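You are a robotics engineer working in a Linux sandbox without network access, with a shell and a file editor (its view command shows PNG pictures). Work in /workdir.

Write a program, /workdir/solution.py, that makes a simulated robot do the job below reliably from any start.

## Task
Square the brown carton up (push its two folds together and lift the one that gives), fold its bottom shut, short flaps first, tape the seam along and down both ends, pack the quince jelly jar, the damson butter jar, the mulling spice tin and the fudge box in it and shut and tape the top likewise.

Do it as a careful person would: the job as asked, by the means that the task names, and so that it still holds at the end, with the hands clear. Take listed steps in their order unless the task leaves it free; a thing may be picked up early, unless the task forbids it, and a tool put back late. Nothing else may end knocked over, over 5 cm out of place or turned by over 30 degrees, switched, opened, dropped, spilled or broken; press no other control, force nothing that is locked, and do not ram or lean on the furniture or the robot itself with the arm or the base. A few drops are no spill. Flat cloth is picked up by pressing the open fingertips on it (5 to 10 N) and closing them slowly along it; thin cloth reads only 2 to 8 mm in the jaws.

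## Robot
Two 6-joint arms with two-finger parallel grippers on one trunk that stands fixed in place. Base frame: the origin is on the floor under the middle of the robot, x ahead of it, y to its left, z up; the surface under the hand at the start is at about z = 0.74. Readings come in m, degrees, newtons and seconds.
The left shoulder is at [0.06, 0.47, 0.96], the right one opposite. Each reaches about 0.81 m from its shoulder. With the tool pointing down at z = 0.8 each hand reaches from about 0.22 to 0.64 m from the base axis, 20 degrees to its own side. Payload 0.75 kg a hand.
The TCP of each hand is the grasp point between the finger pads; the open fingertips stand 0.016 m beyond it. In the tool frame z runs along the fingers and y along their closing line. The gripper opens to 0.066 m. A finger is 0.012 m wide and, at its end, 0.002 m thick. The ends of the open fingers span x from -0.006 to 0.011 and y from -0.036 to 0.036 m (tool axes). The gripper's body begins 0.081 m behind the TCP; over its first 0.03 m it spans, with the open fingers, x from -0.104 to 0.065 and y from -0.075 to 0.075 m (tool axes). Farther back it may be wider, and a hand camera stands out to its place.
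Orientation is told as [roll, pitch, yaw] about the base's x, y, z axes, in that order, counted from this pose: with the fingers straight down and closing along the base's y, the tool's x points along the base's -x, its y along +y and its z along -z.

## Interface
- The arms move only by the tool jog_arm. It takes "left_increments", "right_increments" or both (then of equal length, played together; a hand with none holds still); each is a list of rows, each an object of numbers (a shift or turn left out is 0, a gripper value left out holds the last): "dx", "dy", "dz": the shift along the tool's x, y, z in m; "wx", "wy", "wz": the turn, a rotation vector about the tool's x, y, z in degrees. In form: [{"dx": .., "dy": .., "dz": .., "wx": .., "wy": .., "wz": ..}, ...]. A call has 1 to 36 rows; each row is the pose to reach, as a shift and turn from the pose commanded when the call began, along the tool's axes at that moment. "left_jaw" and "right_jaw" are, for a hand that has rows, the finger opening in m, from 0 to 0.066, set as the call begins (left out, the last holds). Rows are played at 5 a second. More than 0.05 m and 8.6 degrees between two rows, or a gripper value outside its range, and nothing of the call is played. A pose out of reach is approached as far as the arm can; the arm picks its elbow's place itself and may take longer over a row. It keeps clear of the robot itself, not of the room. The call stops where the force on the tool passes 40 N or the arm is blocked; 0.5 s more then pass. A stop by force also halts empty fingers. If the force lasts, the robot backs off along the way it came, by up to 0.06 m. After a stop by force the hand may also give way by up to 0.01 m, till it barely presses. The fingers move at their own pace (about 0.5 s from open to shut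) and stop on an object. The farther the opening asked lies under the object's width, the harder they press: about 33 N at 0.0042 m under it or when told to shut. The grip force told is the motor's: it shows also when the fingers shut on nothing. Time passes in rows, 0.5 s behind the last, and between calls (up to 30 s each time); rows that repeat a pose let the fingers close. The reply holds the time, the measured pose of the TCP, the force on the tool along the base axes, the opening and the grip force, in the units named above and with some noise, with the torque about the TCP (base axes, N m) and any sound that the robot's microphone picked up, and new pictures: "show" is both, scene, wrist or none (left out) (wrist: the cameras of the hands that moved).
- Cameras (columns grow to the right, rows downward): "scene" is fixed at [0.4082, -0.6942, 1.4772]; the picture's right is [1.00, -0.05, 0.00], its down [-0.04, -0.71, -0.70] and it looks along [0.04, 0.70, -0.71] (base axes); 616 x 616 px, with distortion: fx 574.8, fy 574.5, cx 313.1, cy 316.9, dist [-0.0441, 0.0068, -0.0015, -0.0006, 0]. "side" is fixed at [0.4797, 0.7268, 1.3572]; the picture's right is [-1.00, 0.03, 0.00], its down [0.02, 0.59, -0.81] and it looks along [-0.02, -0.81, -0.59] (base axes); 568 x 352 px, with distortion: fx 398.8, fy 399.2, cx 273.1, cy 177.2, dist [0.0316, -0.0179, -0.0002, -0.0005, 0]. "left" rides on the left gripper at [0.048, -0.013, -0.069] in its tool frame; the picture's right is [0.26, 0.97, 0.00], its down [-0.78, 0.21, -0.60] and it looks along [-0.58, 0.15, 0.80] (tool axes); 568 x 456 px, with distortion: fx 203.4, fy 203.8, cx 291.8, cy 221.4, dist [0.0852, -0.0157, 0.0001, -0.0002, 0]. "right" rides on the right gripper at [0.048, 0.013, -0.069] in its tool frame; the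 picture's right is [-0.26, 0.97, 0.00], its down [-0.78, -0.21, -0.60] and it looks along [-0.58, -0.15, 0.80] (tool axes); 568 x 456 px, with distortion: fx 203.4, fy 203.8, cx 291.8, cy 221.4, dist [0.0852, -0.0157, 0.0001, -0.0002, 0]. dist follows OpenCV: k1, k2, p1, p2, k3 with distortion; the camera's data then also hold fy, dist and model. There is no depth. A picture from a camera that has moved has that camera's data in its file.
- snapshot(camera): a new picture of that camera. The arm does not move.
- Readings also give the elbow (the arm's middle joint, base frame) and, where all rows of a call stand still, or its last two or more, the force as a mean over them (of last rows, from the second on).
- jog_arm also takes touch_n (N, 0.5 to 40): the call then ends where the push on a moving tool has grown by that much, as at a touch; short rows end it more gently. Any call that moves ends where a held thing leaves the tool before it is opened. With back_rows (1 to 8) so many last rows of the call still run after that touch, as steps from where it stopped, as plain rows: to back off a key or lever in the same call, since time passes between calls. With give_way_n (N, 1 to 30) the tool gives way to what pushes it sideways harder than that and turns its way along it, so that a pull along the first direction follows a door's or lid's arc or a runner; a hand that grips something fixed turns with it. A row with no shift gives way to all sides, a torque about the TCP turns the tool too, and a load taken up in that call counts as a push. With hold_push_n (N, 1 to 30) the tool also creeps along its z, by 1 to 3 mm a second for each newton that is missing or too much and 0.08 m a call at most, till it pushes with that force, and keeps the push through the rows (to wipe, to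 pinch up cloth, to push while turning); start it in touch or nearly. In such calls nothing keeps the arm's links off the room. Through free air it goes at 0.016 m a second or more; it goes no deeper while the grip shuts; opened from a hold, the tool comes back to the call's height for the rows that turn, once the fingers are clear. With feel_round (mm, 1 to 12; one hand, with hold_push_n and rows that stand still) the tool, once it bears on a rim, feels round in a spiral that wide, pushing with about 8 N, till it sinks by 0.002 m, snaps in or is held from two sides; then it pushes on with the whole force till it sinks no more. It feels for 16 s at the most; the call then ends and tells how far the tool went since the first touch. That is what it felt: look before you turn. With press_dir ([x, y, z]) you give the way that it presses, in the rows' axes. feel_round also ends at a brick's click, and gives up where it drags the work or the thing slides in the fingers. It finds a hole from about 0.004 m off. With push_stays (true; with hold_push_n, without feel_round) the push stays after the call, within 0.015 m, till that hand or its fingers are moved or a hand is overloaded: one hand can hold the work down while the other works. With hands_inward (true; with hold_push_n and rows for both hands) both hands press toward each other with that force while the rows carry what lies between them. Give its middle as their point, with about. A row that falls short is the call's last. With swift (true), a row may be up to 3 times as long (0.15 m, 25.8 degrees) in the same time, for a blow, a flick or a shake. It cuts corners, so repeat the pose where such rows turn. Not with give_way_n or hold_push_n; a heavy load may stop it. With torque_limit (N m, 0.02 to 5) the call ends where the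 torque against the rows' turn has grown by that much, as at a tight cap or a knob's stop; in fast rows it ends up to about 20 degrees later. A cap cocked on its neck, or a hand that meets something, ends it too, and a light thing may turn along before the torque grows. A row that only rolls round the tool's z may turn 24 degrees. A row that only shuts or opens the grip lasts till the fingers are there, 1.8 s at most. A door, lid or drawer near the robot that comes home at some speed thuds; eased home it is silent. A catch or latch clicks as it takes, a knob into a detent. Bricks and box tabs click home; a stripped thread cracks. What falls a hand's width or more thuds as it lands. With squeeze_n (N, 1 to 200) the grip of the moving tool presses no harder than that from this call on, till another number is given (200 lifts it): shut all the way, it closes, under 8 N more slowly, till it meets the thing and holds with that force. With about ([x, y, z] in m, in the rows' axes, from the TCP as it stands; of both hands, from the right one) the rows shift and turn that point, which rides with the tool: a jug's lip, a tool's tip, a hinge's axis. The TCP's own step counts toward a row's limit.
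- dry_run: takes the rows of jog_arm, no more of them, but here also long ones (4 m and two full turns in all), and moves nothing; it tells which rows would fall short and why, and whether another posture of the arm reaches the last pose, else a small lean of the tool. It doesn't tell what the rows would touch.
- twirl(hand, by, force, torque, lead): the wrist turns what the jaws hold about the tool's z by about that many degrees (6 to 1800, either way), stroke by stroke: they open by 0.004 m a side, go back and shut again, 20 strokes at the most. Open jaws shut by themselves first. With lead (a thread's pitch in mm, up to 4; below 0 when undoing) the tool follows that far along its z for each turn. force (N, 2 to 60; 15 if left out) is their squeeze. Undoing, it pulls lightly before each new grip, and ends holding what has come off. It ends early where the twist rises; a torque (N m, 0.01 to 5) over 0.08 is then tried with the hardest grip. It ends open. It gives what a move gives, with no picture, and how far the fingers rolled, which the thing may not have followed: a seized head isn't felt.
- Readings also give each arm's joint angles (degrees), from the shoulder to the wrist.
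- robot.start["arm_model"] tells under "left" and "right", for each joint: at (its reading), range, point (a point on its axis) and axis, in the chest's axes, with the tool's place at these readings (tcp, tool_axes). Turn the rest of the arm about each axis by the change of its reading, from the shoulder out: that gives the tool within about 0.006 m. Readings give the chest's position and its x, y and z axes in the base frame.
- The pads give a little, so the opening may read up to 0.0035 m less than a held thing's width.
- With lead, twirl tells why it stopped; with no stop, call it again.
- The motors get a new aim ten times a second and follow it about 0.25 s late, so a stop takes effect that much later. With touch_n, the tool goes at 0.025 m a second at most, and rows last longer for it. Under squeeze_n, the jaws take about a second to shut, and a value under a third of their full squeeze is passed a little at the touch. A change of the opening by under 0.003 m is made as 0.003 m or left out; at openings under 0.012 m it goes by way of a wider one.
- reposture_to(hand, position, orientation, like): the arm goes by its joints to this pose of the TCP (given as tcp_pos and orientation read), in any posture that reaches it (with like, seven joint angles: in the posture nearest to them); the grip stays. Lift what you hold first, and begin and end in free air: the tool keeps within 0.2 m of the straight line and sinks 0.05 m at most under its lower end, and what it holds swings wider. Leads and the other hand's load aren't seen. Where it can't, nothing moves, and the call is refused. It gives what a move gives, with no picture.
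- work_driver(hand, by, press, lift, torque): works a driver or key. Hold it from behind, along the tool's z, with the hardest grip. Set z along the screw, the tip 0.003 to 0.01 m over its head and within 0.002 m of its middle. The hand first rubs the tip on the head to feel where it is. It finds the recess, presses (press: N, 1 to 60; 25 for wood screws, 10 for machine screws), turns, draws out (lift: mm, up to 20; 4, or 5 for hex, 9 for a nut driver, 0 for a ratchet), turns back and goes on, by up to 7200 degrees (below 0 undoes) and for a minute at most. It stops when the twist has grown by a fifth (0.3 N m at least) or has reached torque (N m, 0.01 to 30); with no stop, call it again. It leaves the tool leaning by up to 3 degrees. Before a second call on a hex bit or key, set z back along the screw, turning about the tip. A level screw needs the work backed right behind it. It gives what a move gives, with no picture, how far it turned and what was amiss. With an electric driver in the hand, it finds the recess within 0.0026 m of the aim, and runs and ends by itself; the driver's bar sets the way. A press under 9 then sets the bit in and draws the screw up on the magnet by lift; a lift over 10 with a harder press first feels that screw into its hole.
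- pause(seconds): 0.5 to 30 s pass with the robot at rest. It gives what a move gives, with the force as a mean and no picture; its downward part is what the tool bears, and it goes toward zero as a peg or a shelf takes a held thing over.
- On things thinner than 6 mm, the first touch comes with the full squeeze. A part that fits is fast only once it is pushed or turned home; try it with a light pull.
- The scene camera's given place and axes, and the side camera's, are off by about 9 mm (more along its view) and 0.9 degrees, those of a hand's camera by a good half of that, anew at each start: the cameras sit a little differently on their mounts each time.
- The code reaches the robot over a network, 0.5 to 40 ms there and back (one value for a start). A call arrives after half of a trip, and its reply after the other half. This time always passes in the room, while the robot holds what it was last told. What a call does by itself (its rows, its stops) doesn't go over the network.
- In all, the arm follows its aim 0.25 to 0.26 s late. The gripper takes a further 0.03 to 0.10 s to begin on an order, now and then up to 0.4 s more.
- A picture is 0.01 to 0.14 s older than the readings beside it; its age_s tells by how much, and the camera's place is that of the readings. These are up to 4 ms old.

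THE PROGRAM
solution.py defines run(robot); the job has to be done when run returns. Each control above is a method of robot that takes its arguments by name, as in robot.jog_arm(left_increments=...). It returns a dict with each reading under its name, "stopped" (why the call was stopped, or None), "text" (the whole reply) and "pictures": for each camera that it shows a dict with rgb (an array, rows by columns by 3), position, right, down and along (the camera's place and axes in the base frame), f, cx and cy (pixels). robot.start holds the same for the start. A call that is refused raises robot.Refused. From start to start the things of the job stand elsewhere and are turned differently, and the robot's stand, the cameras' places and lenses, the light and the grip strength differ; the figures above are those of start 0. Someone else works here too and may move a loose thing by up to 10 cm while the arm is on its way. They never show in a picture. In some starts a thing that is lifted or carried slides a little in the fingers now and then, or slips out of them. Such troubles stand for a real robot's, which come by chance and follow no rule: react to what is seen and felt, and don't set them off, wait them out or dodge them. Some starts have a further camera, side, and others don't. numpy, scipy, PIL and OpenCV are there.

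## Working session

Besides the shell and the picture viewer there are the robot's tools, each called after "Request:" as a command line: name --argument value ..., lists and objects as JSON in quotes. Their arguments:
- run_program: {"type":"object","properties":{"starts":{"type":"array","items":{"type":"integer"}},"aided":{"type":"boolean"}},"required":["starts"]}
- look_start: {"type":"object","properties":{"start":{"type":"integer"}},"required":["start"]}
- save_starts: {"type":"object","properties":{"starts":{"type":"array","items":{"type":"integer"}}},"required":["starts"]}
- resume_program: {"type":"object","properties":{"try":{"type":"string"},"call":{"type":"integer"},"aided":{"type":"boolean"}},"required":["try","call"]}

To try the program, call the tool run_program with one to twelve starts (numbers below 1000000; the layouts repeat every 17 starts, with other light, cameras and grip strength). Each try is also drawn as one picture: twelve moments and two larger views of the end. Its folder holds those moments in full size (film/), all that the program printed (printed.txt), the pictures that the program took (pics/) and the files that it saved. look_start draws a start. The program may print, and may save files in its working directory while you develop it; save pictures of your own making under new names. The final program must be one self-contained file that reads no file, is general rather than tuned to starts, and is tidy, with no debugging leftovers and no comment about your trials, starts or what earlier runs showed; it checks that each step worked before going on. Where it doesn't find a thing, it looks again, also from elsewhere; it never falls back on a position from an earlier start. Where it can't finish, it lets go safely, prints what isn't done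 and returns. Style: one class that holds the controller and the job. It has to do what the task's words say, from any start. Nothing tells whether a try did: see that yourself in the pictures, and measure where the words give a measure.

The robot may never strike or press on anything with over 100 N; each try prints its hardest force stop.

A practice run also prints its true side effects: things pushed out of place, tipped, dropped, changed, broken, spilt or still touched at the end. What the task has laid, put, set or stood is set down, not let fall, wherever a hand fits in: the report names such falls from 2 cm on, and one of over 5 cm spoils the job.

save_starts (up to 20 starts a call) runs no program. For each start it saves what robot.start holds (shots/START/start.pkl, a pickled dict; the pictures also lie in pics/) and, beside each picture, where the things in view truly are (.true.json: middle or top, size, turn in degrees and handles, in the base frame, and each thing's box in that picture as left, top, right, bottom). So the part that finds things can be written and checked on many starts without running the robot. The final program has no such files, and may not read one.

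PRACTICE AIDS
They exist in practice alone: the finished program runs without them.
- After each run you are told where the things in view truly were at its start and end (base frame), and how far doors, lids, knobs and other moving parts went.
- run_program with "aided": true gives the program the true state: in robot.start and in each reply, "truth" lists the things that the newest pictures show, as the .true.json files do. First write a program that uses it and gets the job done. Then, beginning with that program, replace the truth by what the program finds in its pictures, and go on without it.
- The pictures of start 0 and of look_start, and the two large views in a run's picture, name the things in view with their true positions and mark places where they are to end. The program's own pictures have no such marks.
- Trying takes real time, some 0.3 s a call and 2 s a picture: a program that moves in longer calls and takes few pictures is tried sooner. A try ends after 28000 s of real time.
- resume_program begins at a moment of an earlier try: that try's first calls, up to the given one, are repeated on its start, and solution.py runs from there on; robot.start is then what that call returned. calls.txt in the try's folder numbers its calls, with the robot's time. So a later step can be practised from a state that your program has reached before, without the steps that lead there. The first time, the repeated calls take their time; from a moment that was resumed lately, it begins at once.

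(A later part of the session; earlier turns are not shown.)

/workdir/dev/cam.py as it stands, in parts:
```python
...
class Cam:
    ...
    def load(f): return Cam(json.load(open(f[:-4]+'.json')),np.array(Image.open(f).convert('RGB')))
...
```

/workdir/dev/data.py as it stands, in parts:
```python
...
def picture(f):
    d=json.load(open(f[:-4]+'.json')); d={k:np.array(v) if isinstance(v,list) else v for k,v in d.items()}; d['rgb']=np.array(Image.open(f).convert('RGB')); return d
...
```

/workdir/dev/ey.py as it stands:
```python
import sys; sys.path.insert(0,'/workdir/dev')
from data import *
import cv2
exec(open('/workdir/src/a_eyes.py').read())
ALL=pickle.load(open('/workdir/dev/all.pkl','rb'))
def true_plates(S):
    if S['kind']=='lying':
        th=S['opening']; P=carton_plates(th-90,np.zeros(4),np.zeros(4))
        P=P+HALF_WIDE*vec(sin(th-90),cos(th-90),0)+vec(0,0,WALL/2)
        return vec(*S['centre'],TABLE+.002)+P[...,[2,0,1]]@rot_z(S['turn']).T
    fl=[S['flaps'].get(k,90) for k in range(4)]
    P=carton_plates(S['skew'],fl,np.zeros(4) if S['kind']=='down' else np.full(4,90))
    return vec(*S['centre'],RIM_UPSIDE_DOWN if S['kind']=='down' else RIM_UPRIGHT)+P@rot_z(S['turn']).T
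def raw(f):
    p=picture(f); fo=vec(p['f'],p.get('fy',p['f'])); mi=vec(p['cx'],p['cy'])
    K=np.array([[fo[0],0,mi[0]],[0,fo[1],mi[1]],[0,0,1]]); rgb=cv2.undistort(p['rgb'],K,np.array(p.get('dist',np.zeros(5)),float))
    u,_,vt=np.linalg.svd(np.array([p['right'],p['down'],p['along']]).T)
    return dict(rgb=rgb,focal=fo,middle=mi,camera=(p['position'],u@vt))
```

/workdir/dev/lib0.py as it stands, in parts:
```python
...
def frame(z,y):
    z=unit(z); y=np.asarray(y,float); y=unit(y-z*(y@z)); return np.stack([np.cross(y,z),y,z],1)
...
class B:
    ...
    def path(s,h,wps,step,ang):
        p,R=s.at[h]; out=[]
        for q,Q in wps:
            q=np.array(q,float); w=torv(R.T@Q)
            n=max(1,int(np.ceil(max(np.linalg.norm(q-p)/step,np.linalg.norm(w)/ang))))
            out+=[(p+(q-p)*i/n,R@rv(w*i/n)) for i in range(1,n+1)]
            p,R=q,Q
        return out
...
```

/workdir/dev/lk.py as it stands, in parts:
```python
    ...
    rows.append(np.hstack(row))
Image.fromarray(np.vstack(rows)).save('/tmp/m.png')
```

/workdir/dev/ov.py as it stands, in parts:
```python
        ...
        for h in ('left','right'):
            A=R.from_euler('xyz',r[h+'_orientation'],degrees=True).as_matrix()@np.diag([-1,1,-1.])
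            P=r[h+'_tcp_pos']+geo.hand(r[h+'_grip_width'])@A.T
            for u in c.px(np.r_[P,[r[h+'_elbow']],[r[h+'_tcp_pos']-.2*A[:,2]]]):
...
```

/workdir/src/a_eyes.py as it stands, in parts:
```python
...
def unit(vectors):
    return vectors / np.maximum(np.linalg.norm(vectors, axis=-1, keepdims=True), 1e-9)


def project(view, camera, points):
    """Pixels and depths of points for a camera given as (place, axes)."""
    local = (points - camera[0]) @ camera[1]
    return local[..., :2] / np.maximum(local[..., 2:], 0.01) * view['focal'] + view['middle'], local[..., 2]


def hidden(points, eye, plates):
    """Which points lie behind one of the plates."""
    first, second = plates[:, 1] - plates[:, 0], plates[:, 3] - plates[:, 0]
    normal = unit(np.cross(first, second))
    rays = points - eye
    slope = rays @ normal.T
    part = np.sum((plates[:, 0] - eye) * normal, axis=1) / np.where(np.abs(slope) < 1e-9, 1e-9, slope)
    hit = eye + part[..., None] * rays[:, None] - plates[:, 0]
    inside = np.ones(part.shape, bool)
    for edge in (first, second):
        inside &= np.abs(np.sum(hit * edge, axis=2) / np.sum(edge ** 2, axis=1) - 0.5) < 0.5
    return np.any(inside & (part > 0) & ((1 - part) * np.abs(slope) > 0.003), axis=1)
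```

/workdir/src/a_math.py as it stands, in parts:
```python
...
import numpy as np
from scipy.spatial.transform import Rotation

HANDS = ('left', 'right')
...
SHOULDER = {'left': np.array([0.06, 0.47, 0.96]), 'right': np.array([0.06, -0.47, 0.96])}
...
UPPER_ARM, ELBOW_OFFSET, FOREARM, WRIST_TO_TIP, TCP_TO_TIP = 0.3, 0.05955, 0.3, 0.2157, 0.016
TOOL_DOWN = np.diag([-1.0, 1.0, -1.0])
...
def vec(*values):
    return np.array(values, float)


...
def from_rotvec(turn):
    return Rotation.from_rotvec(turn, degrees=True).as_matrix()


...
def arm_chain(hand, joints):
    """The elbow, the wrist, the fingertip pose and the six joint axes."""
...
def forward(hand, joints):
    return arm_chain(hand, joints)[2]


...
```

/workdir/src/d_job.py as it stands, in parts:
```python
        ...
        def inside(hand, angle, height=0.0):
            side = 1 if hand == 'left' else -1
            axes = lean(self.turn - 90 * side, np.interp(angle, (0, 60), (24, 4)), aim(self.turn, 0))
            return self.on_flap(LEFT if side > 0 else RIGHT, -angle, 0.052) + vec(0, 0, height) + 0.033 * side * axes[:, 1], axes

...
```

```bash
cd /workdir/src; cat >> a_eyes.py <<'E'


def prepare(picture):
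    """A picture without distortion, with maps of brightness, hue, saturation, card colour and what is not robot."""
    focal, middle = vec(picture['f'], picture.get('fy', picture['f'])), vec(picture['cx'], picture['cy'])
    lens = np.array([[focal[0], 0, middle[0]], [0, focal[1], middle[1]], [0, 0, 1]])
    rgb = cv2.undistort(np.ascontiguousarray(picture['rgb']), lens, np.array(picture.get('dist', np.zeros(5)), float))
    rgb = cv2.GaussianBlur(rgb.astype(np.float32), (0, 0), 0.7)
    red, green, blue = cv2.split(cv2.GaussianBlur(rgb, (0, 0), 1.0))
    hue, saturation = (green - blue + 2) / np.maximum(red - blue + 4, 1), (red - blue) / (red + 8)
    card = (np.abs(hue - 0.57) < 0.22) & (saturation > 0.27) & (red > 24)
    robot = ((red < 100) & (saturation < 0.3)) | (red < 24)
    robot = cv2.dilate(cv2.morphologyEx(robot.astype(np.uint8), cv2.MORPH_OPEN, np.ones((7, 7))), np.ones((7, 7)))
    shades = np.log(rgb + 14) @ np.float32([[0.33, 1, 1], [0.34, -2, 0], [0.33, 1, -1]])
    left, _, right = np.linalg.svd(np.array([picture['right'], picture['down'], picture['along']], float).T)
    return {'rgb': rgb, 'focal': focal, 'middle': middle, 'camera': (np.array(picture['position'], float), left @ right),
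            'maps': np.dstack([shades, card, 1 - robot]).astype(np.float32)}


def edge_pieces(plates, eye):
    """Short pieces of the plates' outlines on the faces turned to the eye: start, end and a point inside."""
    ring = np.array([[0, 0], [1, 0], [1, 1], [0, 1], [0, 0]], float)
    places = np.array([[p + (q - p) * (k + part) / count + depth * vec(p[1] - q[1], q[0] - p[0])
                        for part, depth in ((0.1, 0), (0.9, 0), (0.5, 0.05))]
                       for p, q, count in zip(ring, ring[1:], (7, 3, 7, 3)) for k in range(count)])
    spans = plates[:, [1, 3]] - plates[:, :1]
    normal = unit(np.cross(spans[:, 0], spans[:, 1]))
    face = plates[:, 0] + 0.0017 * normal * np.tanh(8 * np.sum(normal * unit(eye - plates.mean(axis=1)), axis=1))[:, None]
    return (face[:, None, None] + places @ spans[:, None]).reshape(-1, 3, 3)


def edge_odds(view, pixels, reach):
    """For each piece and each shift across it, in pixels: how much more likely a card edge is there than by chance."""
    along = pixels[:, 1] - pixels[:, 0]
    across = unit(along[:, ::-1] * vec(-1, 1))
    across *= np.where(np.sum(across * (pixels[:, 2] - pixels[:, 0]), axis=1) < 0, -1, 1)[:, None]
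    grid = (pixels[:, None, None, 0] + np.linspace(0, 1, 7)[:, None, None] * along[:, None, None]
            + np.arange(-reach, reach + 1)[:, None] * across[:, None, None]).astype(np.float32)
    flat = grid.reshape(len(grid), -1, 2)
    samples = np.dstack([cv2.remap(view['maps'][..., part], flat, None, cv2.INTER_LINEAR) for part in (slice(3), slice(3, 5))])
    profile = samples.reshape(*grid.shape[:3], 5).mean(axis=1)
    shades, card, known = profile[..., :3], profile[..., 3], np.clip(4 * profile[..., 4] - 3, 0, 1)
    energy = (gaussian_filter1d(shades, 1.0, axis=1, order=1) ** 2 + 1.7 * gaussian_filter1d(shades, 1.0, axis=1, order=2) ** 2)
    noise = np.median(energy, axis=1, keepdims=True) + vec(0.003, 0.002, 0.003) ** 2
    strength = np.sum(energy / noise, axis=2)
    edge = strength ** 1.5 / (strength ** 1.5 + 25 ** 1.5) * (strength / maximum_filter1d(strength + 1e-6, 7, axis=1)) ** 2
    card = maximum_filter1d(card, 5, axis=1, origin=-2)
    edge *= card * known
    clutter = gaussian_filter1d(edge, 15, axis=1) + 0.04
    return across, known * (0.12 + 0.2 * card + 0.7 * edge / clutter) + 1 - known


def pick(table, shifts):
    middle = table.shape[1] // 2
    return table[np.arange(len(table)), np.clip(np.rint(shifts).astype(int) + middle, 0, 2 * middle)]


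def best_shift(gain, odds, rng, draws=2500):
    """Searches for the standard normal z under which the pieces, shifted by gain @ z, lie best on edges."""
    _, sizes, ways = np.linalg.svd(gain, full_matrices=False)
    sizes, ways = sizes[:14] / np.sqrt(len(gain)), ways[:14]
    gain, trials = gain @ ways.T, rng.normal(size=(3 * draws, len(ways)))
    trials[0] = 0
    for blur in np.geomspace(np.clip(sizes[0] / 3.5, 1.6, 7), 1.6, 5):
        table = np.log(gaussian_filter1d(odds, blur, axis=1)).astype(np.float32)
        scores = 0.5 * np.sqrt(blur / 1.6) * pick(table, trials @ gain.T).sum(axis=1) - 0.5 * np.sum(trials ** 2, axis=1)
        order = np.argsort(-scores)[:40]
        best, score = trials[order], scores[order[0]]
        trials = best[rng.integers(len(best), size=draws)]
        trials += rng.normal(size=trials.shape) * np.minimum(0.5, 0.6 * blur / (sizes + 1e-9)) * rng.random((draws, 1))
        trials[:len(best)] = best
    return best[0] @ ways, score


def nearest_edges(odds, shifts, blur):
    """Where the edges nearest to the shifted pieces lie, and how sure each is."""
    offsets = np.arange(odds.shape[1]) - odds.shape[1] // 2
    kernel = np.exp(-0.5 * ((offsets - shifts[:, None]) / blur) ** 2) / (2.5 * blur)
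    weights = kernel * np.maximum(odds - 1, 0)
    mass = weights.sum(axis=1) + 1e-9
    return weights @ offsets / mass, mass / (mass + 0.7)
E
sed -i 's/^from scipy.spatial.transform import Rotation/from scipy.ndimage import gaussian_filter1d, maximum_filter1d\nfrom scipy.spatial.transform import Rotation/' a_math.py
cd ../dev; cat >> ey.py <<'E'
def draw(view,camera,plates,im=None,col=(0,255,0),k=1.5):
    if im is None: im=cv2.resize(np.uint8(255*(view['rgb']/255)**.7),None,fx=k,fy=k)
    pc=edge_pieces(plates,camera[0]); ok=~hidden(pc[:,:2].mean(1),camera[0],plates); u,z=project(view,camera,pc); ok&=z.min(1)>.03
    for a in u[ok]: cv2.line(im,*[tuple(int(x) for x in (q+.5)*k*4) for q in (a[0]*.75+a[1]*.25,a[0]*.25+a[1]*.75)],col,1,cv2.LINE_AA,2)
    return im
def sheet(ims,n,w=560,f='/tmp/m.png'):
    h=int(w*.8); T=[]
    for im,t in ims:
        s=min(w/im.shape[1],h/im.shape[0]); im=cv2.resize(im,None,fx=s,fy=s,interpolation=cv2.INTER_AREA); o=np.zeros((h,w,3),np.uint8); o[:im.shape[0],:im.shape[1]]=im[:h,:w]; cv2.putText(o,t,(3,h-6),0,.45,(255,255,0),1); T.append(o)
    T+=[T[0]*0]*(-len(T)%n); Image.fromarray(np.vstack([np.hstack(T[i:i+n]) for i in range(0,len(T),n)])).save(f)
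def read_pose(L,h):
    A=Rotation.from_euler('xyz',L[h+'_orientation'],degrees=True).as_matrix()@TOOL_DOWN
    return np.array(L[h+'_tcp_pos'])+TCP_TO_TIP*A[:,2],A
def fit_camera(view,plates,pivot,sig,rng,frame=np.eye(3)):
    def cam(x):
        R=from_rotvec(frame@x[3:6]); return pivot+R@(view['camera'][0]-pivot)+frame@x[:3],R@view['camera'][1]
    x=np.zeros(6); P0=np.diag(sig**2); best=None
    for it in range(4):
        c=cam(x); pc=edge_pieces(plates,c[0]); u,z=project(view,c,pc); size=vec(*view['rgb'].shape[1::-1]); m=60 if it==0 else 5
        ok=~hidden(pc[:,:2].mean(1),c[0],plates)&(z.min(1)>.04)&(u[:,2]>-m).all(1)&(u[:,2]<size+m).all(1)&(np.linalg.norm(u[:,0]-u[:,1],axis=1)>3)
        if ok.sum()<12: return None
        pc,u,z=pc[ok],u[ok],z[ok]; mid=pc[:,:2].mean(1); u0=project(view,c,mid)[0]
        D=np.stack([(project(view,cam(x+d),mid)[0]-u0)/.01 for d in np.diag(sig*.01)],-1)
        reach=int(np.clip(3*np.sqrt((D**2).sum((1,2))).mean(),20,90)) if it==0 else 25
        n,odds=edge_odds(view,u,reach); G=np.einsum('mk,mkn->mn',n,D); zz=x/sig
        if it<2:
            s=1 if it==0 else .3
            dz,score=best_shift(G*s,odds,rng); dz*=s
        else: dz=np.zeros(6)
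        sd=np.hypot(1.2,.0015*view['focal'][0]/z[:,2])*1.5
        for blur in (2.5,2,1.6,1.6):
            t,w=nearest_edges(odds,G@dz,blur); W=w/sd**2; A=np.eye(6)+G.T@(W[:,None]*G); dz=np.linalg.solve(A,G.T@(W*t)-zz)
        x=x+dz*sig
    ll=np.log(pick(gaussian_filter1d(odds,1.6,axis=1),G@dz))
    return dict(x=x,cov=np.linalg.inv(A)*np.outer(sig,sig),score=ll.sum(),good=int((ll>.4).sum()),bad=int((ll<-.4).sum()),camera=cam(x))
E
cat > /tmp/a.py <<'E'
import sys,time; sys.path.insert(0,'/workdir/dev')
from ey import *
rng=np.random.default_rng(0); np.set_printoptions(precision=1,suppress=True,linewidth=200); ims=[]
for l in ALL:
    if l['run']=='059_start1' and l['i'] in (0,4,7,10,20) and l['S']:
        for c in ('left','right','scene','side'):
            t=time.time(); v=prepare(picture(l['files'][c])); P=true_plates(l['S'])
            if c in HANDS: p,A=read_pose(l['L'],c); r=fit_camera(v,P,p,vec(.008,.008,.008,4,4,4),rng,A)
            else: r=fit_camera(v,P,v['camera'][0],vec(.008,.008,.008,.7,.7,.7),rng)
            im=draw(v,v['camera'],P,col=(255,0,255))
            if r: draw(v,r['camera'],P,im); print(l['i'],c,r['x']*[1e3,1e3,1e3,1,1,1],np.sqrt(np.diag(r['cov']))*[1e3,1e3,1e3,1,1,1],round(r['score']),r['good'],r['bad'],round(time.time()-t,2))
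            ims.append((im,f"{l['i']} {c}"))
sheet(ims,4,480)
E
python3 /tmp/a.py
```

```text
0 left [ 8.2 10.5 -8.7 -2.7  0.4  2. ] [5.6 4.5 6.1 0.8 1.  0.5] 62 63 0 0.23
0 right [-6.8 -7.   4.2  1.5 -0.7 -0.1] [5.1 3.5 4.  0.6 1.  0.2] 99 106 0 0.23
0 scene [  5.1 -14.6   3.3   0.4  -0.2   0.8] [4.8 3.5 5.3 0.3 0.4 0.2] 127 148 17 0.24
0 side [-4.4 -1.5  1.  -0.2 -0.  -0. ] [4.9 6.1 5.4 0.3 0.3 0.2] 185 191 0 0.2
4 left [13.1  2.7 -4.  -1.7  1.9  2.1] [2.8 3.  1.8 0.7 0.6 0.3] 73 90 17 0.18
4 right [-1.2 -6.9  8.5  1.   0.2 -1. ] [2.2 2.  2.3 0.5 0.6 0.4] 54 69 9 0.14
4 scene [ 0.3 -9.4  8.8  0.1 -0.3  0.4] [4.7 3.7 4.5 0.3 0.3 0.3] 57 78 21 0.2
4 side [-3.8 -0.8 -0.4 -0.4  0.1 -0.2] [4.9 5.6 4.8 0.3 0.3 0.3] 121 124 2 0.16
7 left [ 7.4 11.7 -3.9 -2.8 -2.1  2.4] [1.5 2.7 1.5 0.9 0.5 0.5] 54 61 7 0.16
7 right [-3.1 -2.1  8.7  1.8 -0.1 -0.1] [1.3 1.8 1.  0.4 0.4 0.2] 79 97 15 0.22
7 scene [-1.7 -7.6  2.5  0.2 -0.7  0.5] [5.3 4.  4.3 0.3 0.3 0.3] 111 111 0 0.18
7 side [-3.   1.  -3.9 -0.2  0.3  0. ] [4.3 4.4 4.4 0.3 0.3 0.3] 86 110 19 0.21
20 left [ 9.6  2.8 -8.8 -3.5 -1.7  1.8] [1.2 3.8 1.3 1.2 0.5 0.7] 11 45 36 0.16
20 right [-5.1 -3.1 12.6  1.1 -2.3 -0.8] [1.  3.7 1.1 1.3 0.5 0.6] 27 47 20 0.16
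20 scene [ 5.1 -4.5  5.9  0.1  0.1  0.5] [5.2 5.7 5.5 0.4 0.4 0.4] 61 75 8 0.23
20 side [-9.1 -3.1 -9.   0.   0.1  0.2] [5.1 5.4 5.  0.4 0.3 0.4] 32 88 49 0.18
```

View /tmp/m.png

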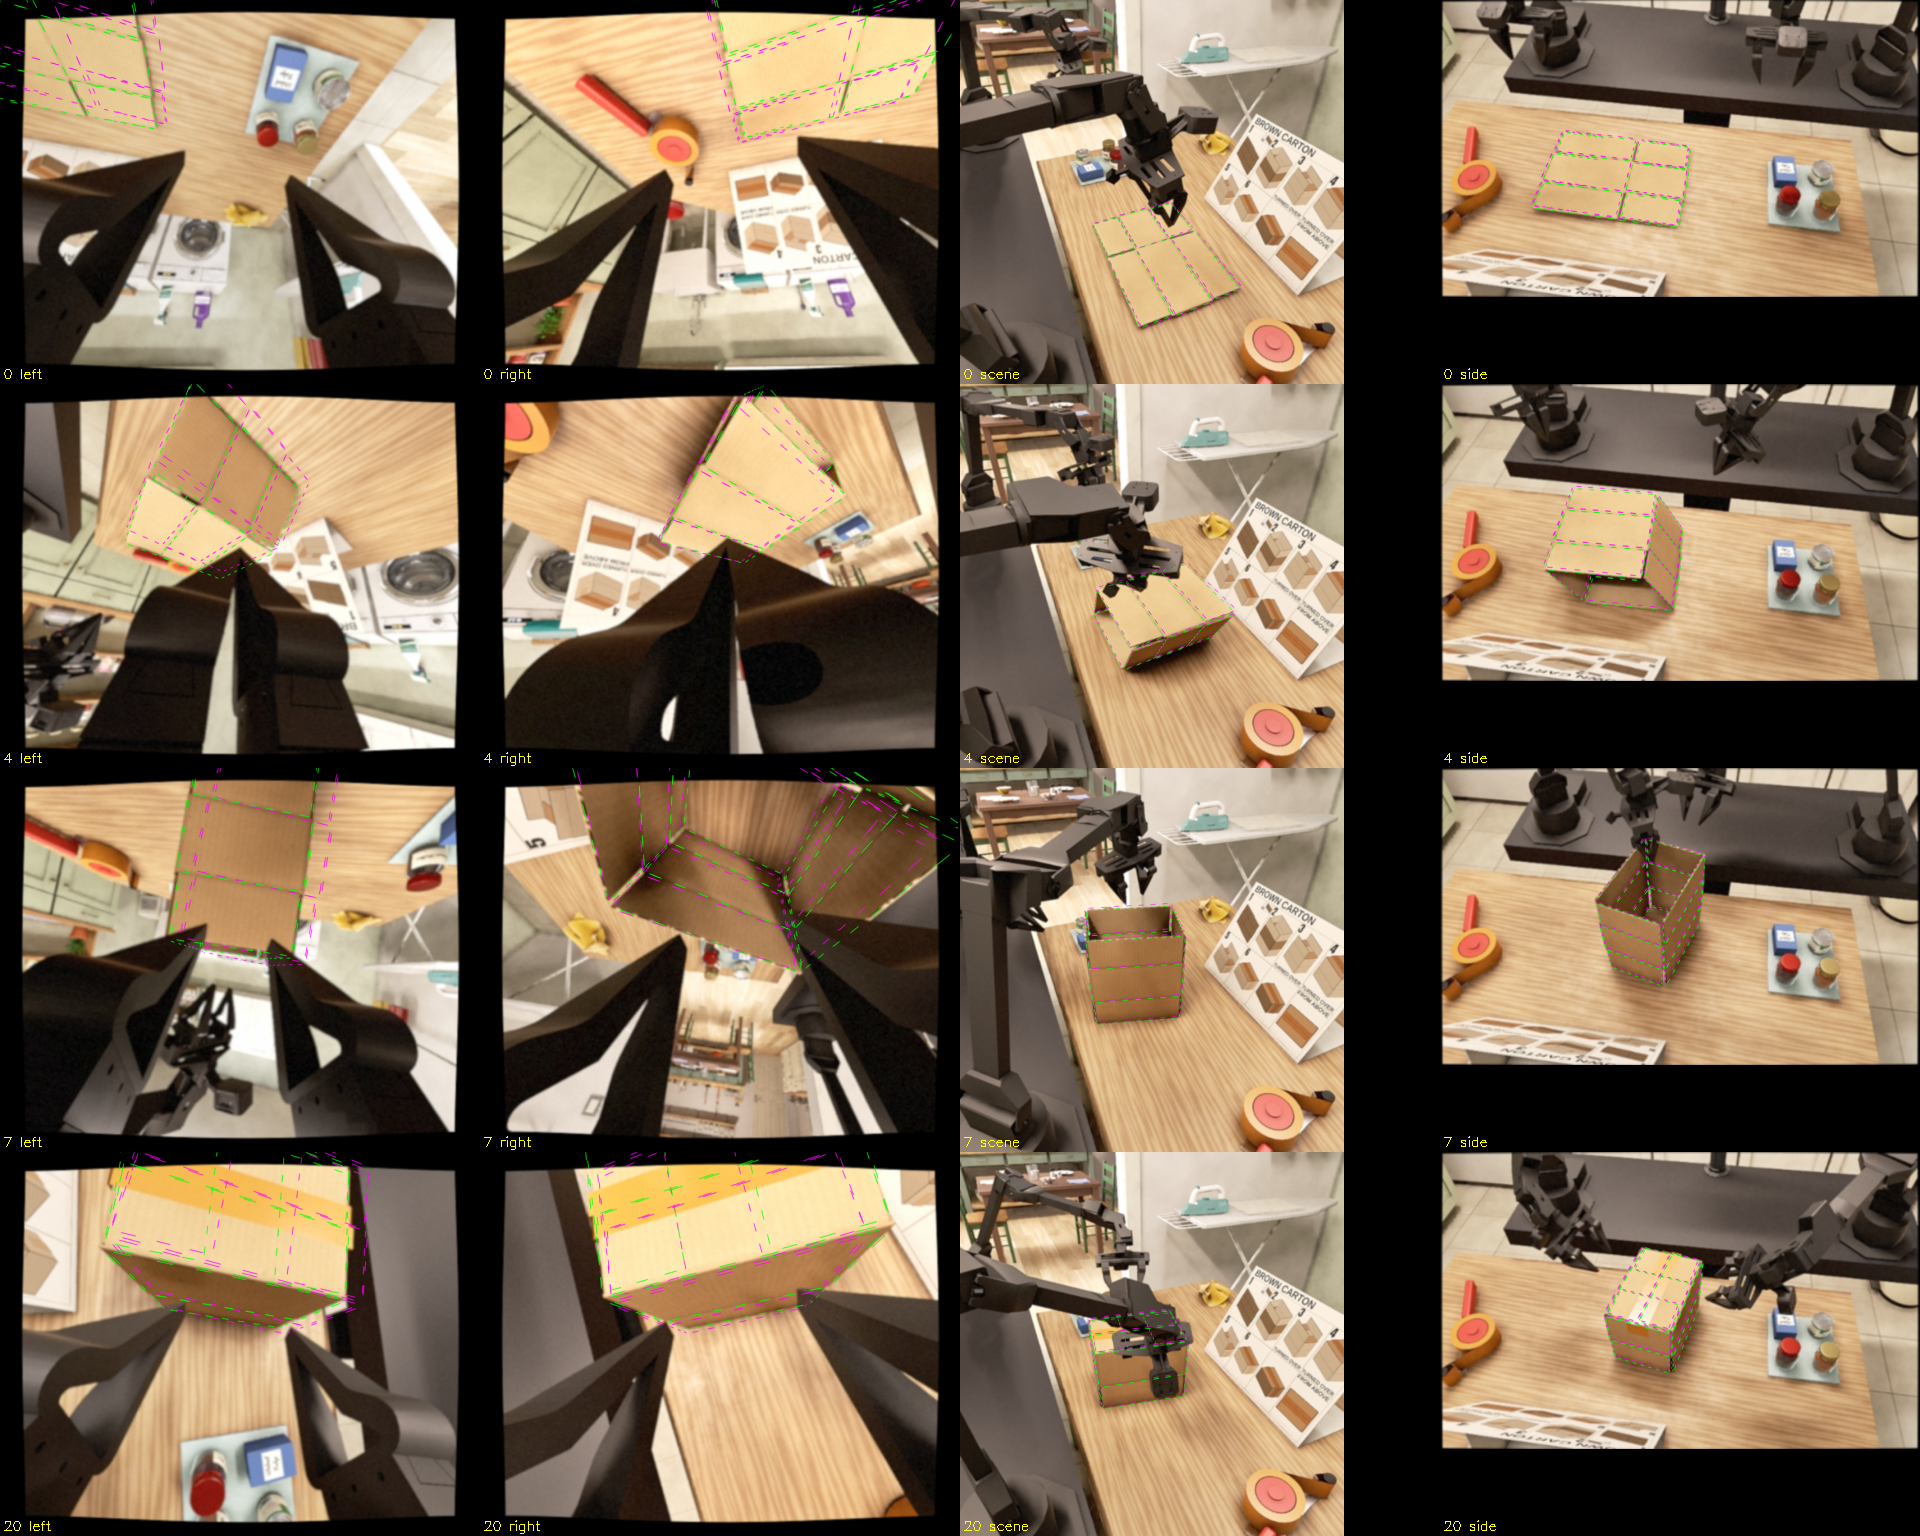

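```bash
cd /workdir/dev; sed -i 's/np.abs(slope) > 0.003), axis=1)/np.abs(slope) > 0.0019), axis=1)/' ../src/a_eyes.py
sed -i "s/th=S\['opening'\];/th=max(3.3,S['opening']);/; s/fl=\[S\['flaps'\].get(k,90) for k in range(4)\]/fl=[S['flaps'].get(k,92) for k in range(4)]/" ey.py
cat > batch.py <<'E'
import os; os.environ['OMP_NUM_THREADS']=os.environ['OPENBLAS_NUM_THREADS']='1'
from ey import *
cv2.setNumThreads(1)
from multiprocessing import Pool
def job(a):
    k,c=a; l=ALL[k]; v=prepare(picture(l['files'][c])); P=true_plates(l['S']); p,A=read_pose(l['L'],c); best=None
    for s in (1,2):
        r=fit_camera(v,P,p,vec(.009,.009,.009,4,4,4)*s,np.random.default_rng(s),A)
        if r and (not best or r['score']>best['score']+3): best=r
    return k,c,best
if __name__=='__main__':
    J=[(k,c) for k,l in enumerate(ALL) if l['S'] for c in HANDS if c in l['files'] and l['tag'] in('lying','standing','tape','roller')]
    print(len(J))
    with Pool(2) as p: R=p.map(job,J,8)
    pickle.dump(R,open('hands.pkl','wb'))
E
time python3 batch.py
```

```text
1252
real	2m56.050s
user	5m28.938s
sys	0m16.534s
```

```bash
cd /workdir/dev; cat > reg.py <<'E'
from ey import *
np.set_printoptions(precision=1,suppress=True,linewidth=220)
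R=pickle.load(open('hands.pkl','rb')); D=[]
def jac(h,q):
    e,w,(p,T),ax=arm_chain(h,q); O=np.array([SHOULDER[h],SHOULDER[h],e,w,w,w])
    return np.r_[T.T@np.cross(ax,p-O).T*np.pi/180*1000,T.T@ax.T]
def torque(h,q):
    e,w,(p,T),ax=arm_chain(h,q); O=np.array([SHOULDER[h],SHOULDER[h],e,w,w,w]); g=vec(0,0,-9.81)
    ms=[(1,.8,(SHOULDER[h]+e)/2+.3*(e-SHOULDER[h])),(2,.32,e+(w-e)*.35),(3,.41,e+(w-e)*.8),(5,.75,w+.085*T[:,2]-.005*T[:,0])]
    return np.array([sum(ax[j]@np.cross(c-O[j],m*g) for k,m,c in ms if k>=j) for j in range(6)])
for k,c,r in R:
    if not r or r['score']<25 or r['bad']>.45*r['good']: continue
    l=ALL[k]; q=np.delete(np.array(l['L'][c+'_joint angles']),2); S=vec(1e3,1e3,1e3,1,1,1)
    D.append(dict(k=k,h=c,start=l['start'],q=q,x=r['x']*S,cov=r['cov']*np.outer(S,S),J=jac(c,q),tq=torque(c,q),sense=l.get('sense',{}).get(c,np.zeros(6)),at=l['at'][0],run=l['run'],score=r['score'],F=l['L'][c+'_wrist_force'],e=np.linalg.norm(read_pose(l['L'],c)[0]-l['goal'][c][0]) if 'goal' in l else 0))
if __name__=='__main__':
    print(len(D))
    for st in sys.argv[1].split(','):
      for h in HANDS:
        seen=set()
        for d in D:
            key=tuple(np.round(d['q']/8))
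            if d['start']==int(st) and d['h']==h and key not in seen:
                seen.add(key); print(st,h[0],d['run'][:3],d['at'][:10].ljust(10),np.round(d['q']).astype(int),d['x'],round(d['score']))
E
python3 reg.py 0,9,10 | sed -E 's/  +/ /g'
```

```text
926
0 l 035 find_flat_ [ 55 9 81 -11 82 56] [ 1.2 2.5 -0.2 -0.7 -1.8 1.3] 53
0 l 038 push_folds [45 42 76 37 40 23] [-0.5 4.5 2.5 -0.7 0.7 2. ] 40
0 l 038 square_up [ 52 21 68 6 62 -12] [-3.3 0.7 4.4 -1.9 -0.4 2.3] 65
0 l 038 stand_up [ 52 21 68 6 62 -12] [-3.1 0.4 4.9 -2. -0.4 2. ] 64
0 l 057 square_up [ 52 19 71 7 61 -14] [-1.2 -1.1 7. -2. -0.8 1.9] 64
0 l 057 stand_up [ 95 18 80 -50 72 85] [-6.6 -0.6 2.5 0.7 -1. 1.9] 38
0 l 057 shut_flaps [ 91 22 84 -53 63 89] [-4.1 0.5 3. 1.1 -1.9 2. ] 51
0 l 057 turn_over [65 0 86 -9 52 13] [ 14.3 32.7 -42.2 1.3 -11.2 -5.2] 33
0 l 057 roll_over [ 44 19 94 41 45 -71] [-2.6 1.5 4.8 -0.7 0.6 2. ] 59
0 l 057 spread_fla [52 37 58 16 67 47] [-5.9 1.8 5.5 -1. -0.7 1.6] 68
0 l 057 spread_fla [ 41 15 74 19 75 -51] [-8.8 4.4 4. -1. 2.1 1.3] 77
0 l 057 place [ 41 18 88 18 61 -57] [-5.1 9.4 -2.3 0.6 2.5 2.7] 54
0 l 057 place [ 39 15 93 23 58 -62] [-5.6 3.7 2. -1.2 1.8 2.5] 56
0 l 057 place [ 43 19 80 10 72 -50] [-5.3 5.6 -0.6 -0.9 2. 2. ] 44
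0 l 057 slide_to_t [ 32 -9 112 27 52 -50] [-4.2 8.6 4.4 0.1 0.9 2.6] 43
0 l 057 raise_long [ 30 42 64 63 65 -94] [-4.3 -2.3 6.7 -0.7 2.1 1.9] 73
0 l 057 shut_flaps [ 36 55 38 58 67 -79] [ 1.8 -1.9 1.6 -1.5 0.6 1.2] 33
0 l 059 shut_flaps [ 91 24 82 -52 64 88] [-3.6 -1. 2.4 0.9 -1.9 1.9] 55
0 l 059 fold_short [ 88 21 90 -54 61 94] [-4.4 -2.3 3.5 0.6 -1.4 1.5] 44
0 l 059 twist_left [ 89 22 109 -95 68 130] [-4.3 -6.3 2.8 1.4 -0.4 1.1] 39
0 l 059 hold_seam [ 83 33 61 -49 72 79] [-4.6 2.5 3.7 1.3 -1.4 1.6] 33
0 l 059 lay_tape [64 3 84 -8 52 12] [-6.4 1.3 7.1 -0.9 -0.1 2.8] 31
0 l 059 roll_over [ 45 20 93 40 45 -69] [-2. 1.5 5. -0.7 0.4 1.8] 59
0 l 059 spread_fla [52 39 54 16 69 48] [-5.4 1.7 5.9 -0.9 -0.9 1.2] 64
0 l 059 place [ 40 15 92 23 59 -61] [-5. 3.9 2.7 -0.7 1.7 2.6] 50
0 l 059 slide_to_t [ 32 -9 112 27 52 -50] [-4.9 8.9 4.2 0.2 1. 2.7] 43
0 l 059 fold_short [ 72 15 114 -79 22 98] [-3.5 -2.9 4.7 0.4 -1.7 2.4] 40
0 r 035 find_flat_ [ 17 -22 114 -4 75 18] [-5. -2.2 -1.3 -1.4 1.6 0.6] 110
0 r 035 raise_wall [ -6 22 104 26 59 -110] [-5.3 1.8 1.4 -0.6 -1.3 0.9] 40
0 r 036 find_flat_ [ 17 -24 115 -4 75 17] [-4.7 -2. -1.2 -1.3 1.6 0.6] 110
0 r 038 centre_car [ 16 6 102 15 68 -80] [-1.2 3.8 -1.1 -1.1 -1. 1.2] 110
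0 r 038 square_up [ 9 -27 123 20 62 -45] [-2.5 5.4 0.1 -1.3 -0.1 1.4] 73
0 r 038 stand_up [ 73 -9 126 -57 59 10] [ 3.4 2.3 0.4 -1.2 1.7 2. ] 46
0 r 057 centre_car [ 16 4 106 16 66 -80] [-0.1 2. -0.9 -1. -1. 0.7] 106
0 r 057 square_up [ 12 -33 127 18 62 -39] [ 1.7 -0.7 -3.6 -1.6 -0.5 0.3] 77
0 r 057 stand_up [ 79 -8 125 -55 66 17] [ 2.9 1.2 0.9 -1.3 2.2 1.1] 47
0 r 057 stand_up [ 51 46 45 0 88 -107] [ 1.2 -1. -3.5 -1.5 -0.8 -0.4] 27
0 r 057 shut_flaps [ 44 18 65 6 84 -64] [ 6. 6.8 -3.2 -0.7 -1.7 0.9] 91
0 r 057 hold_seam [ 28 -35 118 21 60 -32] [-3.5 7.2 -1.4 -1. 0.8 0.9] 53
0 r 057 turn_over [ 28 -35 118 20 60 -31] [-1.9 7.5 -0.9 -0.8 0.7 0.9] 39
0 r 057 slide_to_l [ 17 -9 130 56 44 88] [ 5.3 4.7 -3.4 0.3 -0.2 0.9] 30
0 r 057 roll_over [ 9 -1 122 46 62 -105] [-1.9 3.7 -3.1 0.3 -2. 1.4] 56
0 r 057 spread_fla [ 27 4 108 25 58 16] [-0.8 3.5 -3.2 -1.3 0.5 1.3] 92
0 r 057 spread_fla [ 2 -1 119 49 68 -109] [-6.6 1.1 -5.1 -0.5 -0.9 0.8] 89
0 r 057 shift_side [ 18 3 115 52 58 -99] [-6.9 0.3 -4.8 -0.8 -0.8 1.2] 99
0 r 057 place [ 18 2 115 52 59 -99] [-7.6 0.4 -4.9 -0.9 -0.7 1.3] 98
0 r 057 slide_to_t [48 31 67 -9 66 12] [ 0.7 0.8 -3.1 -0.9 1.1 1.4] 61
0 r 057 raise_long [ 2 -15 147 73 62 -125] [-5.9 2.8 -1.3 0.7 -1.5 0.8] 72
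0 r 057 shut_flaps [ 12 -10 141 78 55 -120] [-4.3 0.8 -4.2 0.2 -1.8 1.1] 33
0 r 059 centre_car [ 16 4 106 16 66 -80] [-0.3 0.7 -1.1 -1.2 -1. 0.5] 107
0 r 059 square_up [ 12 -33 126 18 63 -38] [ 0.8 2.9 -1.6 -1.5 -0.2 1.5] 71
0 r 059 spread_fla [ 26 4 109 25 58 16] [-1.5 3.8 -3. -1.3 0.6 1.2] 92
0 r 059 slide_to_t [ 48 31 67 -10 66 12] [ 1.3 0.4 -1.9 -1.3 0.7 1.3] 66
0 r 059 shut_flaps [ 11 -12 142 77 56 -120] [-4.1 0.8 -4.6 0.3 -1.8 1.2] 33
9 l 037 find_flat_ [ 55 8 82 -12 82 56] [-0.8 0.8 -1. 0.2 -2.2 -1.8] 29
9 l 058 centre_car [ 61 10 84 -18 76 64] [-0.8 -0.3 -1.3 0.7 -2.5 -1.4] 36
9 l 058 push_folds [51 40 81 35 35 30] [ 4.5 -4.7 -3.3 -0.8 0.6 -0.6] 52
9 l 058 square_up [59 19 71 1 60 -2] [-2.3 -1.6 -2.2 -1.3 -1.2 -1.6] 124
9 l 058 square_up [60 21 68 0 61 0] [-2.3 3.5 -0.6 -0.5 -1.4 -1.2] 120
9 l 058 push_folds [49 37 88 39 32 25] [ 1.6 -4.1 -1.1 -0.4 0.9 -0.6] 54
9 l 058 square_up [57 15 77 1 59 -3] [-3.3 2.8 -1.1 -0.6 -1.1 -1.4] 122
9 l 058 push_folds [47 33 94 43 32 18] [ 2. -3.8 -0.9 -0.6 1. -0.3] 50
9 l 058 square_up [55 10 84 3 57 -6] [-2.4 -4.7 -2.7 -1.9 -1.1 -0.9] 84
9 l 058 stand_up [55 10 84 3 56 -6] [-2.3 -5.9 -1.6 -2.1 -1.3 -0.6] 78
9 l 058 shut_flaps [ 82 33 67 -49 63 80] [-2.1 -9.2 -4.8 0.5 -3.3 -1. ] 32
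9 l 058 fold_short [ 79 25 84 -53 55 86] [-3.7 -9.2 -4.5 1.4 -2.1 -0.6] 29
9 r 037 find_flat_ [ 17 -23 115 -4 74 17] [-8.1 -6.3 4.3 6.5 0.4 -3.6] 64
9 r 058 centre_car [ 13 2 108 16 67 -83] [ 8. 3.6 13.3 -0.1 6.2 -4.2] 115
9 r 058 square_up [ 3 -36 128 23 68 -51] [ 8.2 -9.3 10.9 1.7 5.9 -4.8] 132
9 r 058 square_up [ -2 -34 127 24 70 -57] [ 7.8 -8. 12. 1.1 6.4 -4.5] 144
9 r 058 push_folds [ -10 13 125 37 53 -126] [ 5. 9.1 17.9 -4.7 2.7 -5.6] 26
9 r 058 square_up [ 10 -34 127 20 65 -45] [ 5.7 -9. 11.5 2.1 5.7 -4.8] 141
9 r 058 push_folds [ -5 13 126 38 51 -122] [ 5.2 7.3 15.4 -4.9 3.6 -5.7] 25
9 r 058 square_up [ 18 -33 127 17 61 -37] [-1.1 4.1 14.3 4.6 5.8 -5. ] 91
9 r 058 stand_up [ 78 -18 133 -56 59 8] [-10.9 -14.6 6.1 5.4 -0.5 -4.8] 40
9 r 058 shut_flaps [ 38 26 54 8 89 -72] [10.3 5.8 10.9 2.3 5. -2.4] 78
10 l 035 raise_wall [ 60 42 80 18 13 -22] [11.4 -6.5 -5.6 0.4 3.3 2. ] 65
10 l 057 centre_car [ 64 20 71 -18 81 66] [ 2. 5.4 -2.8 -2.5 -2.1 0.4] 38
10 l 057 push_folds [54 44 73 29 36 40] [ 5.7 5.2 -7.3 -2.8 1.8 1.8] 55
10 l 057 square_up [63 26 60 -2 64 4] [ 7.1 5. 1.2 -1.5 2.7 1.9] 88
10 l 058 push_folds [54 44 73 30 36 40] [ 5.6 4.4 -9.9 -3.1 2. 2. ] 54
10 r 035 find_flat_ [ 17 -22 114 -4 75 18] [-0.8 -0.6 -4.6 -6.1 1.2 3.1] 100
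10 r 035 raise_wall [ -24 12 121 23 59 -128] [-0. -5. -7.8 3.9 -4. 4.6] 46
10 r 057 centre_car [ 7 1 110 16 68 -89] [-4.7 1.3 -8.1 1.2 -5.3 4.1] 84
10 r 057 push_folds [ -20 16 121 32 59 -132] [ 1. -10.6 -7.2 3.1 -4.5 4.5] 41
10 r 057 square_up [-12 -34 127 27 74 -67] [ -5.6 -1. -10.9 -0.8 -6.1 3.8] 45
10 r 057 stand_up [105 -36 152 -49 81 26] [17. 16.9 -4.9 -5.1 4. 1.9] 39
10 r 058 push_folds [ -20 16 121 32 58 -132] [ 0.8 -10. -6. 2.8 -4.6 4.7] 42
10 r 058 stand_up [ 73 -35 148 -55 61 7] [ 8. 17.3 -5. -5. 2.4 3.5] 60
```

```bash
cd /workdir/dev; cat > reg2.py <<'E'
from reg import *
def design(d,terms):
    J=d['J']; cols=[];sig=[]
    if 'o' in terms: cols.append(J); sig+=[1.5,1.5,1.5,4,3,3]
    if 'm' in terms:
        c=vec(48,-13 if d['h']=='left' else 13,-85); M=np.eye(6); M[:3,3:]=np.cross(np.eye(3),-c).T*np.pi/180; cols.append(M); sig+=[3,3,3,.4,.4,.4]
    if 'g' in terms: cols.append(J*(d['q']-vec(40,10,90,0,60,0))/60); sig+=[1]*6
    if 't' in terms: cols.append(J*d['tq']/vec(1,5,3,.5,.5,.1)); sig+=[1]*6
    if 's' in terms: cols.append(J*d['sense']); sig+=[.3]*6
    if 'b' in terms: cols.append(J*np.tanh(d['tq']/.1)); sig+=[.5]*6
    if 'k' in terms: # base placement
        p,T=forward(d['h'],d['q']); M=np.zeros((6,6)); M[:3,:3]=T.T; M[3:,3:]=T.T; M[:3,3:]=T.T@np.cross(np.eye(3),p-SHOULDER[d['h']]).T*1000*np.pi/180; cols.append(M); sig+=[4,4,4,.5,.5,.5]
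    return np.hstack(cols),np.array(sig,float)
FL=np.diag(vec(1.5,1.5,1.5,.4,.4,.4)**2)
def solve(ds,terms):
    H=[design(d,terms)[0] for d in ds]; sig=design(ds[0],terms)[1]; W=[np.linalg.inv(d['cov']+FL) for d in ds]; w=np.ones(len(ds))
    for it in range(8):
        A=np.diag(sig**-2)+sum(k*h.T@V@h for k,h,V in zip(w,H,W)); p=np.linalg.solve(A,sum(k*h.T@V@d['x'] for k,h,V,d in zip(w,H,W,ds)))
        r=np.array([d['x']-h@p for h,d in zip(H,ds)]); c=np.array([x@V@x for x,V in zip(r,W)]); w=1/(1+c/12)
    return p,r,c
def groups(n=8):
    G={}
    for d in D:
        if d['e']<.012: G.setdefault((d['start'],d['h']),{}).setdefault(tuple(np.round(d['q']/12)),d)
    return {k:list(v.values()) for k,v in sorted(G.items()) if len(v)>=n}
if __name__=='__main__':
    G=groups(12); print({k:len(v) for k,v in G.items()})
    for terms in ('m','o','om','omg','omt','oms','omb','omk','omgt','omgtk'):
        rs=[];cs=[]
        for k,ds in G.items():
            for i in range(4):
                p,_,_=solve([d for j,d in enumerate(ds) if j%4!=i],terms)
                for d in ds[i::4]:
                    r=d['x']-design(d,terms)[0]@p; rs.append(r); cs.append(r@np.linalg.solve(d['cov']+FL,r))
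        print(terms,np.round(1.48*np.median(np.abs(rs),0),2).tolist(),np.percentile(cs,[50,75,90]))
    for k,ds in groups(5).items():
        p,r,c=solve(ds,'om'); print(k,len(ds),p[:6],p[6:],np.median(c).round(1))
E
python3 reg2.py
```

```text
{(0, 'left'): 23, (0, 'right'): 22, (1, 'left'): 20, (1, 'right'): 19, (2, 'left'): 26, (2, 'right'): 28, (4, 'left'): 12, (7, 'left'): 20, (7, 'right'): 20, (11, 'left'): 31, (11, 'right'): 32, (13, 'left'): 13, (13, 'right'): 12, (15, 'left'): 13, (16, 'left'): 23, (16, 'right'): 24}
m [3.31, 4.65, 3.03, 1.33, 1.87, 0.74] [19.2 43.3 80.7]
o [3.54, 4.49, 3.44, 0.85, 0.82, 0.5] [ 7.  15.7 33.3]
om [2.7, 3.0, 2.17, 0.62, 0.75, 0.46] [ 3.4  6.  13. ]
omg [2.52, 3.04, 2.37, 0.62, 0.69, 0.46] [ 3.6  6.2 14.6]
omt [2.59, 2.91, 2.4, 0.65, 0.68, 0.44] [ 3.4  5.8 12.7]
oms [2.77, 2.72, 2.22, 0.61, 0.75, 0.44] [ 3.5  6.4 14. ]
omb [2.76, 2.96, 2.19, 0.64, 0.73, 0.43] [ 3.5  6.1 12.9]
omk [2.64, 2.85, 2.25, 0.59, 0.73, 0.44] [ 3.2  5.9 12.3]
omgt [2.61, 2.98, 2.42, 0.64, 0.68, 0.46] [ 3.4  6.3 14.7]
omgtk [2.63, 2.82, 2.27, 0.64, 0.75, 0.46] [ 3.5  6.2 15.7]
(0, 'left') 23 [ 0.4  0.4 -0.5 -1.3 -0.2 -1. ] [-3.9  3.   2.5 -0.1  0.3 -0. ] 3.7
(0, 'right') 22 [-0.6 -0.2 -0.2  1.1  0.9  0.2] [-0.6  1.8 -0.2 -0.4  0.  -0. ] 2.1
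(1, 'left') 20 [-0.6  0.7 -1.3 -0.4  2.9 -2. ] [10.5  1.7 -7.6 -0.4 -0.2 -0. ] 3.0
(1, 'right') 19 [ 0.7  0.  -0.2 -1.5 -0.3  0.7] [-4.4 -1.3  7.7  0.5 -0.3  0. ] 4.0
(2, 'left') 26 [-0.4  0.2 -0.5  0.6  1.3  0.2] [ 0.9 -0.9  0.2 -0.4 -0.   0. ] 2.6
(2, 'right') 28 [-0.3  0.4 -0.3 -0.2  0.9 -0.1] [ 4.1  1.1  3.2  0.3  0.3 -0. ] 3.1
(3, 'left') 9 [-1.  -0.7  1.1  2.7 -0.9 -0.3] [ 0.1 -2.4 -3.  -0.3 -0.4  0. ] 1.2
(3, 'right') 7 [-0.8 -0.1 -0.4  0.1  2.5 -1.5] [-6.9  1.1  6.1 -0.5 -0.2 -0.1] 3.1
(4, 'left') 12 [ 0.4  0.3  0.1 -1.5  0.3  3.9] [-4.  -2.1  8.   0.1 -0.3 -0. ] 3.9
(4, 'right') 10 [ 1.8  0.2  0.  -5.1 -0.7  2.3] [-0.8  5.6 -2.6  0.2  0.2 -0. ] 2.2
(5, 'left') 10 [-1.4 -0.9  0.6  6.  -0.8 -0.7] [ 2.8 -1.  -4.1  0.6  0.2  0. ] 2.5
(5, 'right') 8 [-1.  -0.1  0.2  2.9 -0.3 -0.2] [ 1.   1.6 -8.6 -0.4  0.1 -0. ] 3.4
(6, 'left') 6 [ 1.1 -0.3  0.7 -2.5 -0.5 -1.4] [ 3.5 -1.7 -2.   0.1 -0.1  0. ] 0.8
(6, 'right') 6 [-0.1  0.6 -0.4 -0.7  0.4  0.7] [-1.  -1.4  3.2 -0.1 -0.2  0. ] 4.0
(7, 'left') 20 [ 0.5  0.7 -1.5 -2.3  2.1 -1.6] [ 1.3 -2.2 -2.2  0.5  0.4  0.1] 2.4
(7, 'right') 20 [ 1.1  0.6 -0.6 -3.3  0.6  3.5] [-1.2 -3.4  4.4 -0.1 -0.   0.1] 1.8
(8, 'left') 6 [-0.7 -0.1 -0.6  1.7  1.5  5.2] [ 1.8  2.1  3.1  0.2  0.  -0.1] 1.5
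(8, 'right') 7 [ 0.1 -0.1 -0.3 -0.5  0.8  2.4] [ 1.3 -0.4  1.9  0.  -0.2  0.1] 2.4
(9, 'left') 8 [ 1.  -0.3 -0.3 -1.8 -0.3  2.9] [-0.1  1.1  0.4 -0.2  0.1 -0.1] 1.8
(9, 'right') 10 [ 1.6  1.4 -1.1 -5.8  1.1 -0.9] [-2.2  1.   7.7  0.3  0.5 -0. ] 2.3
(10, 'left') 5 [ 0.3 -0.1  0.5 -2.6  1.6  0.2] [ 0.9 -2.9 -3.3  0.3  0.3  0. ] 3.8
(10, 'right') 7 [-2.3  0.3  0.1  5.4 -0.3 -0.2] [ 1.7  1.2 -7.1 -0.1 -0.4 -0. ] 3.5
(11, 'left') 31 [-0.8  0.  -0.1  1.3  1.3  1.3] [ 1.7 -1.  -0.4 -0.1 -0.4 -0. ] 3.0
(11, 'right') 32 [-0.5  0.4 -0.8 -0.2  2.3  0.8] [ 3.3 -4.1 -1.4 -0.5 -0.1  0.1] 3.0
(12, 'left') 8 [ 1.4  0.2 -0.2 -3.5 -0.7  0.1] [-1.5 -1.6  0.6  0.1 -0.4  0. ] 3.0
(12, 'right') 9 [-1.1  0.7 -0.9  1.4  2.4  2.1] [ 0.6  0.2  1.7 -0.2  0.3  0. ] 2.8
(13, 'left') 13 [-0.2  0.1 -0.2  2.  -1.   1.4] [-0.2  1.5 -6.  -0.2 -0.4 -0. ] 3.9
(13, 'right') 12 [-0.7 -0.3 -0.2  0.5  1.8  1.5] [ 3.  -2.1 -3.5 -0.2  0.2  0.1] 3.1
(14, 'left') 9 [-1.1 -0.3  0.4  3.5 -0.3  1.7] [-1.1  0.7 -0.9 -0.5  0.  -0. ] 1.5
(14, 'right') 7 [ 0.1  0.4  0.1  0.9 -1.9 -2.9] [-0.9 -0.3  2.4  0.  -0.5 -0.1] 4.5
(15, 'left') 13 [ 1.   0.4 -0.1 -2.5 -0.3 -1.3] [ 3.3 -2.9  1.3  0.2 -0.4  0.1] 3.0
(15, 'right') 11 [-0.6  0.1  0.   1.2  0.6 -0.5] [ 2.7 -4.  -7.5 -0.2  0.4  0.1] 2.7
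(16, 'left') 23 [-0.5 -0.1 -0.2  1.8  0.5  0.9] [ 1.3 -2.7 -5.8  0.1 -0.   0. ] 1.7
(16, 'right') 24 [-0.2 -0.2 -0.1 -0.4  0.7  1.3] [  4.2  -3.9 -12.    0.   -0.1   0.1] 3.1
```

```bash
cd /workdir/dev; cat > /tmp/a.py <<'E'
import sys; sys.path.insert(0,'/workdir/dev')
from ey import *
ims=[]; seen=set()
for l in ALL:
    if l['at'][0]=='find_flat_carton' and l['start'] in (0,1,16) and l['start'] not in seen:
        seen.add(l['start'])
        for c in HANDS:
            v=prepare(picture(l['files'][c])); p,A=read_pose(l['L'],c); print(l['L'][c+'_grip_width'],A.T@(v['camera'][0]-p),v['focal'],v['middle'])
            im=cv2.resize(np.uint8(255*(v['rgb']/255)**.45),None,fx=3,fy=3,interpolation=cv2.INTER_CUBIC)
            for s in (1,-1):
                for x in (-.006,.011):
                    for y in (.033,.036):
                        u=project(v,v['camera'],p+A@vec(x,s*y,0))[0]; cv2.circle(im,tuple(int(a) for a in (u+.5)*3),3,(0,255,0) if x>0 else (255,0,0),-1)
            u=(project(v,v['camera'],p)[0]*3).astype(int); ims.append((im[u[1]-140:u[1]+420,u[0]-350:u[0]+350],f"{l['start']} {c}"))
sheet(ims,3,600)
E
python3 /tmp/a.py
```

```text
0.0661 [ 0.0484 -0.0128 -0.0848] [203.4 203.8] [291.8 221.4]
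0.0661 [ 0.048   0.0122 -0.0851] [203.4 203.8] [291.8 221.4]
0.0661 [ 0.0472 -0.0119 -0.0847] [203.4 203.8] [291.8 221.4]
0.0661 [ 0.0463  0.0127 -0.0831] [203.4 203.8] [291.8 221.4]
0.066 [ 0.0474 -0.0133 -0.0846] [203.4 203.8] [291.8 221.4]
0.066 [ 0.0477  0.0127 -0.085 ] [203.4 203.8] [291.8 221.4]
```

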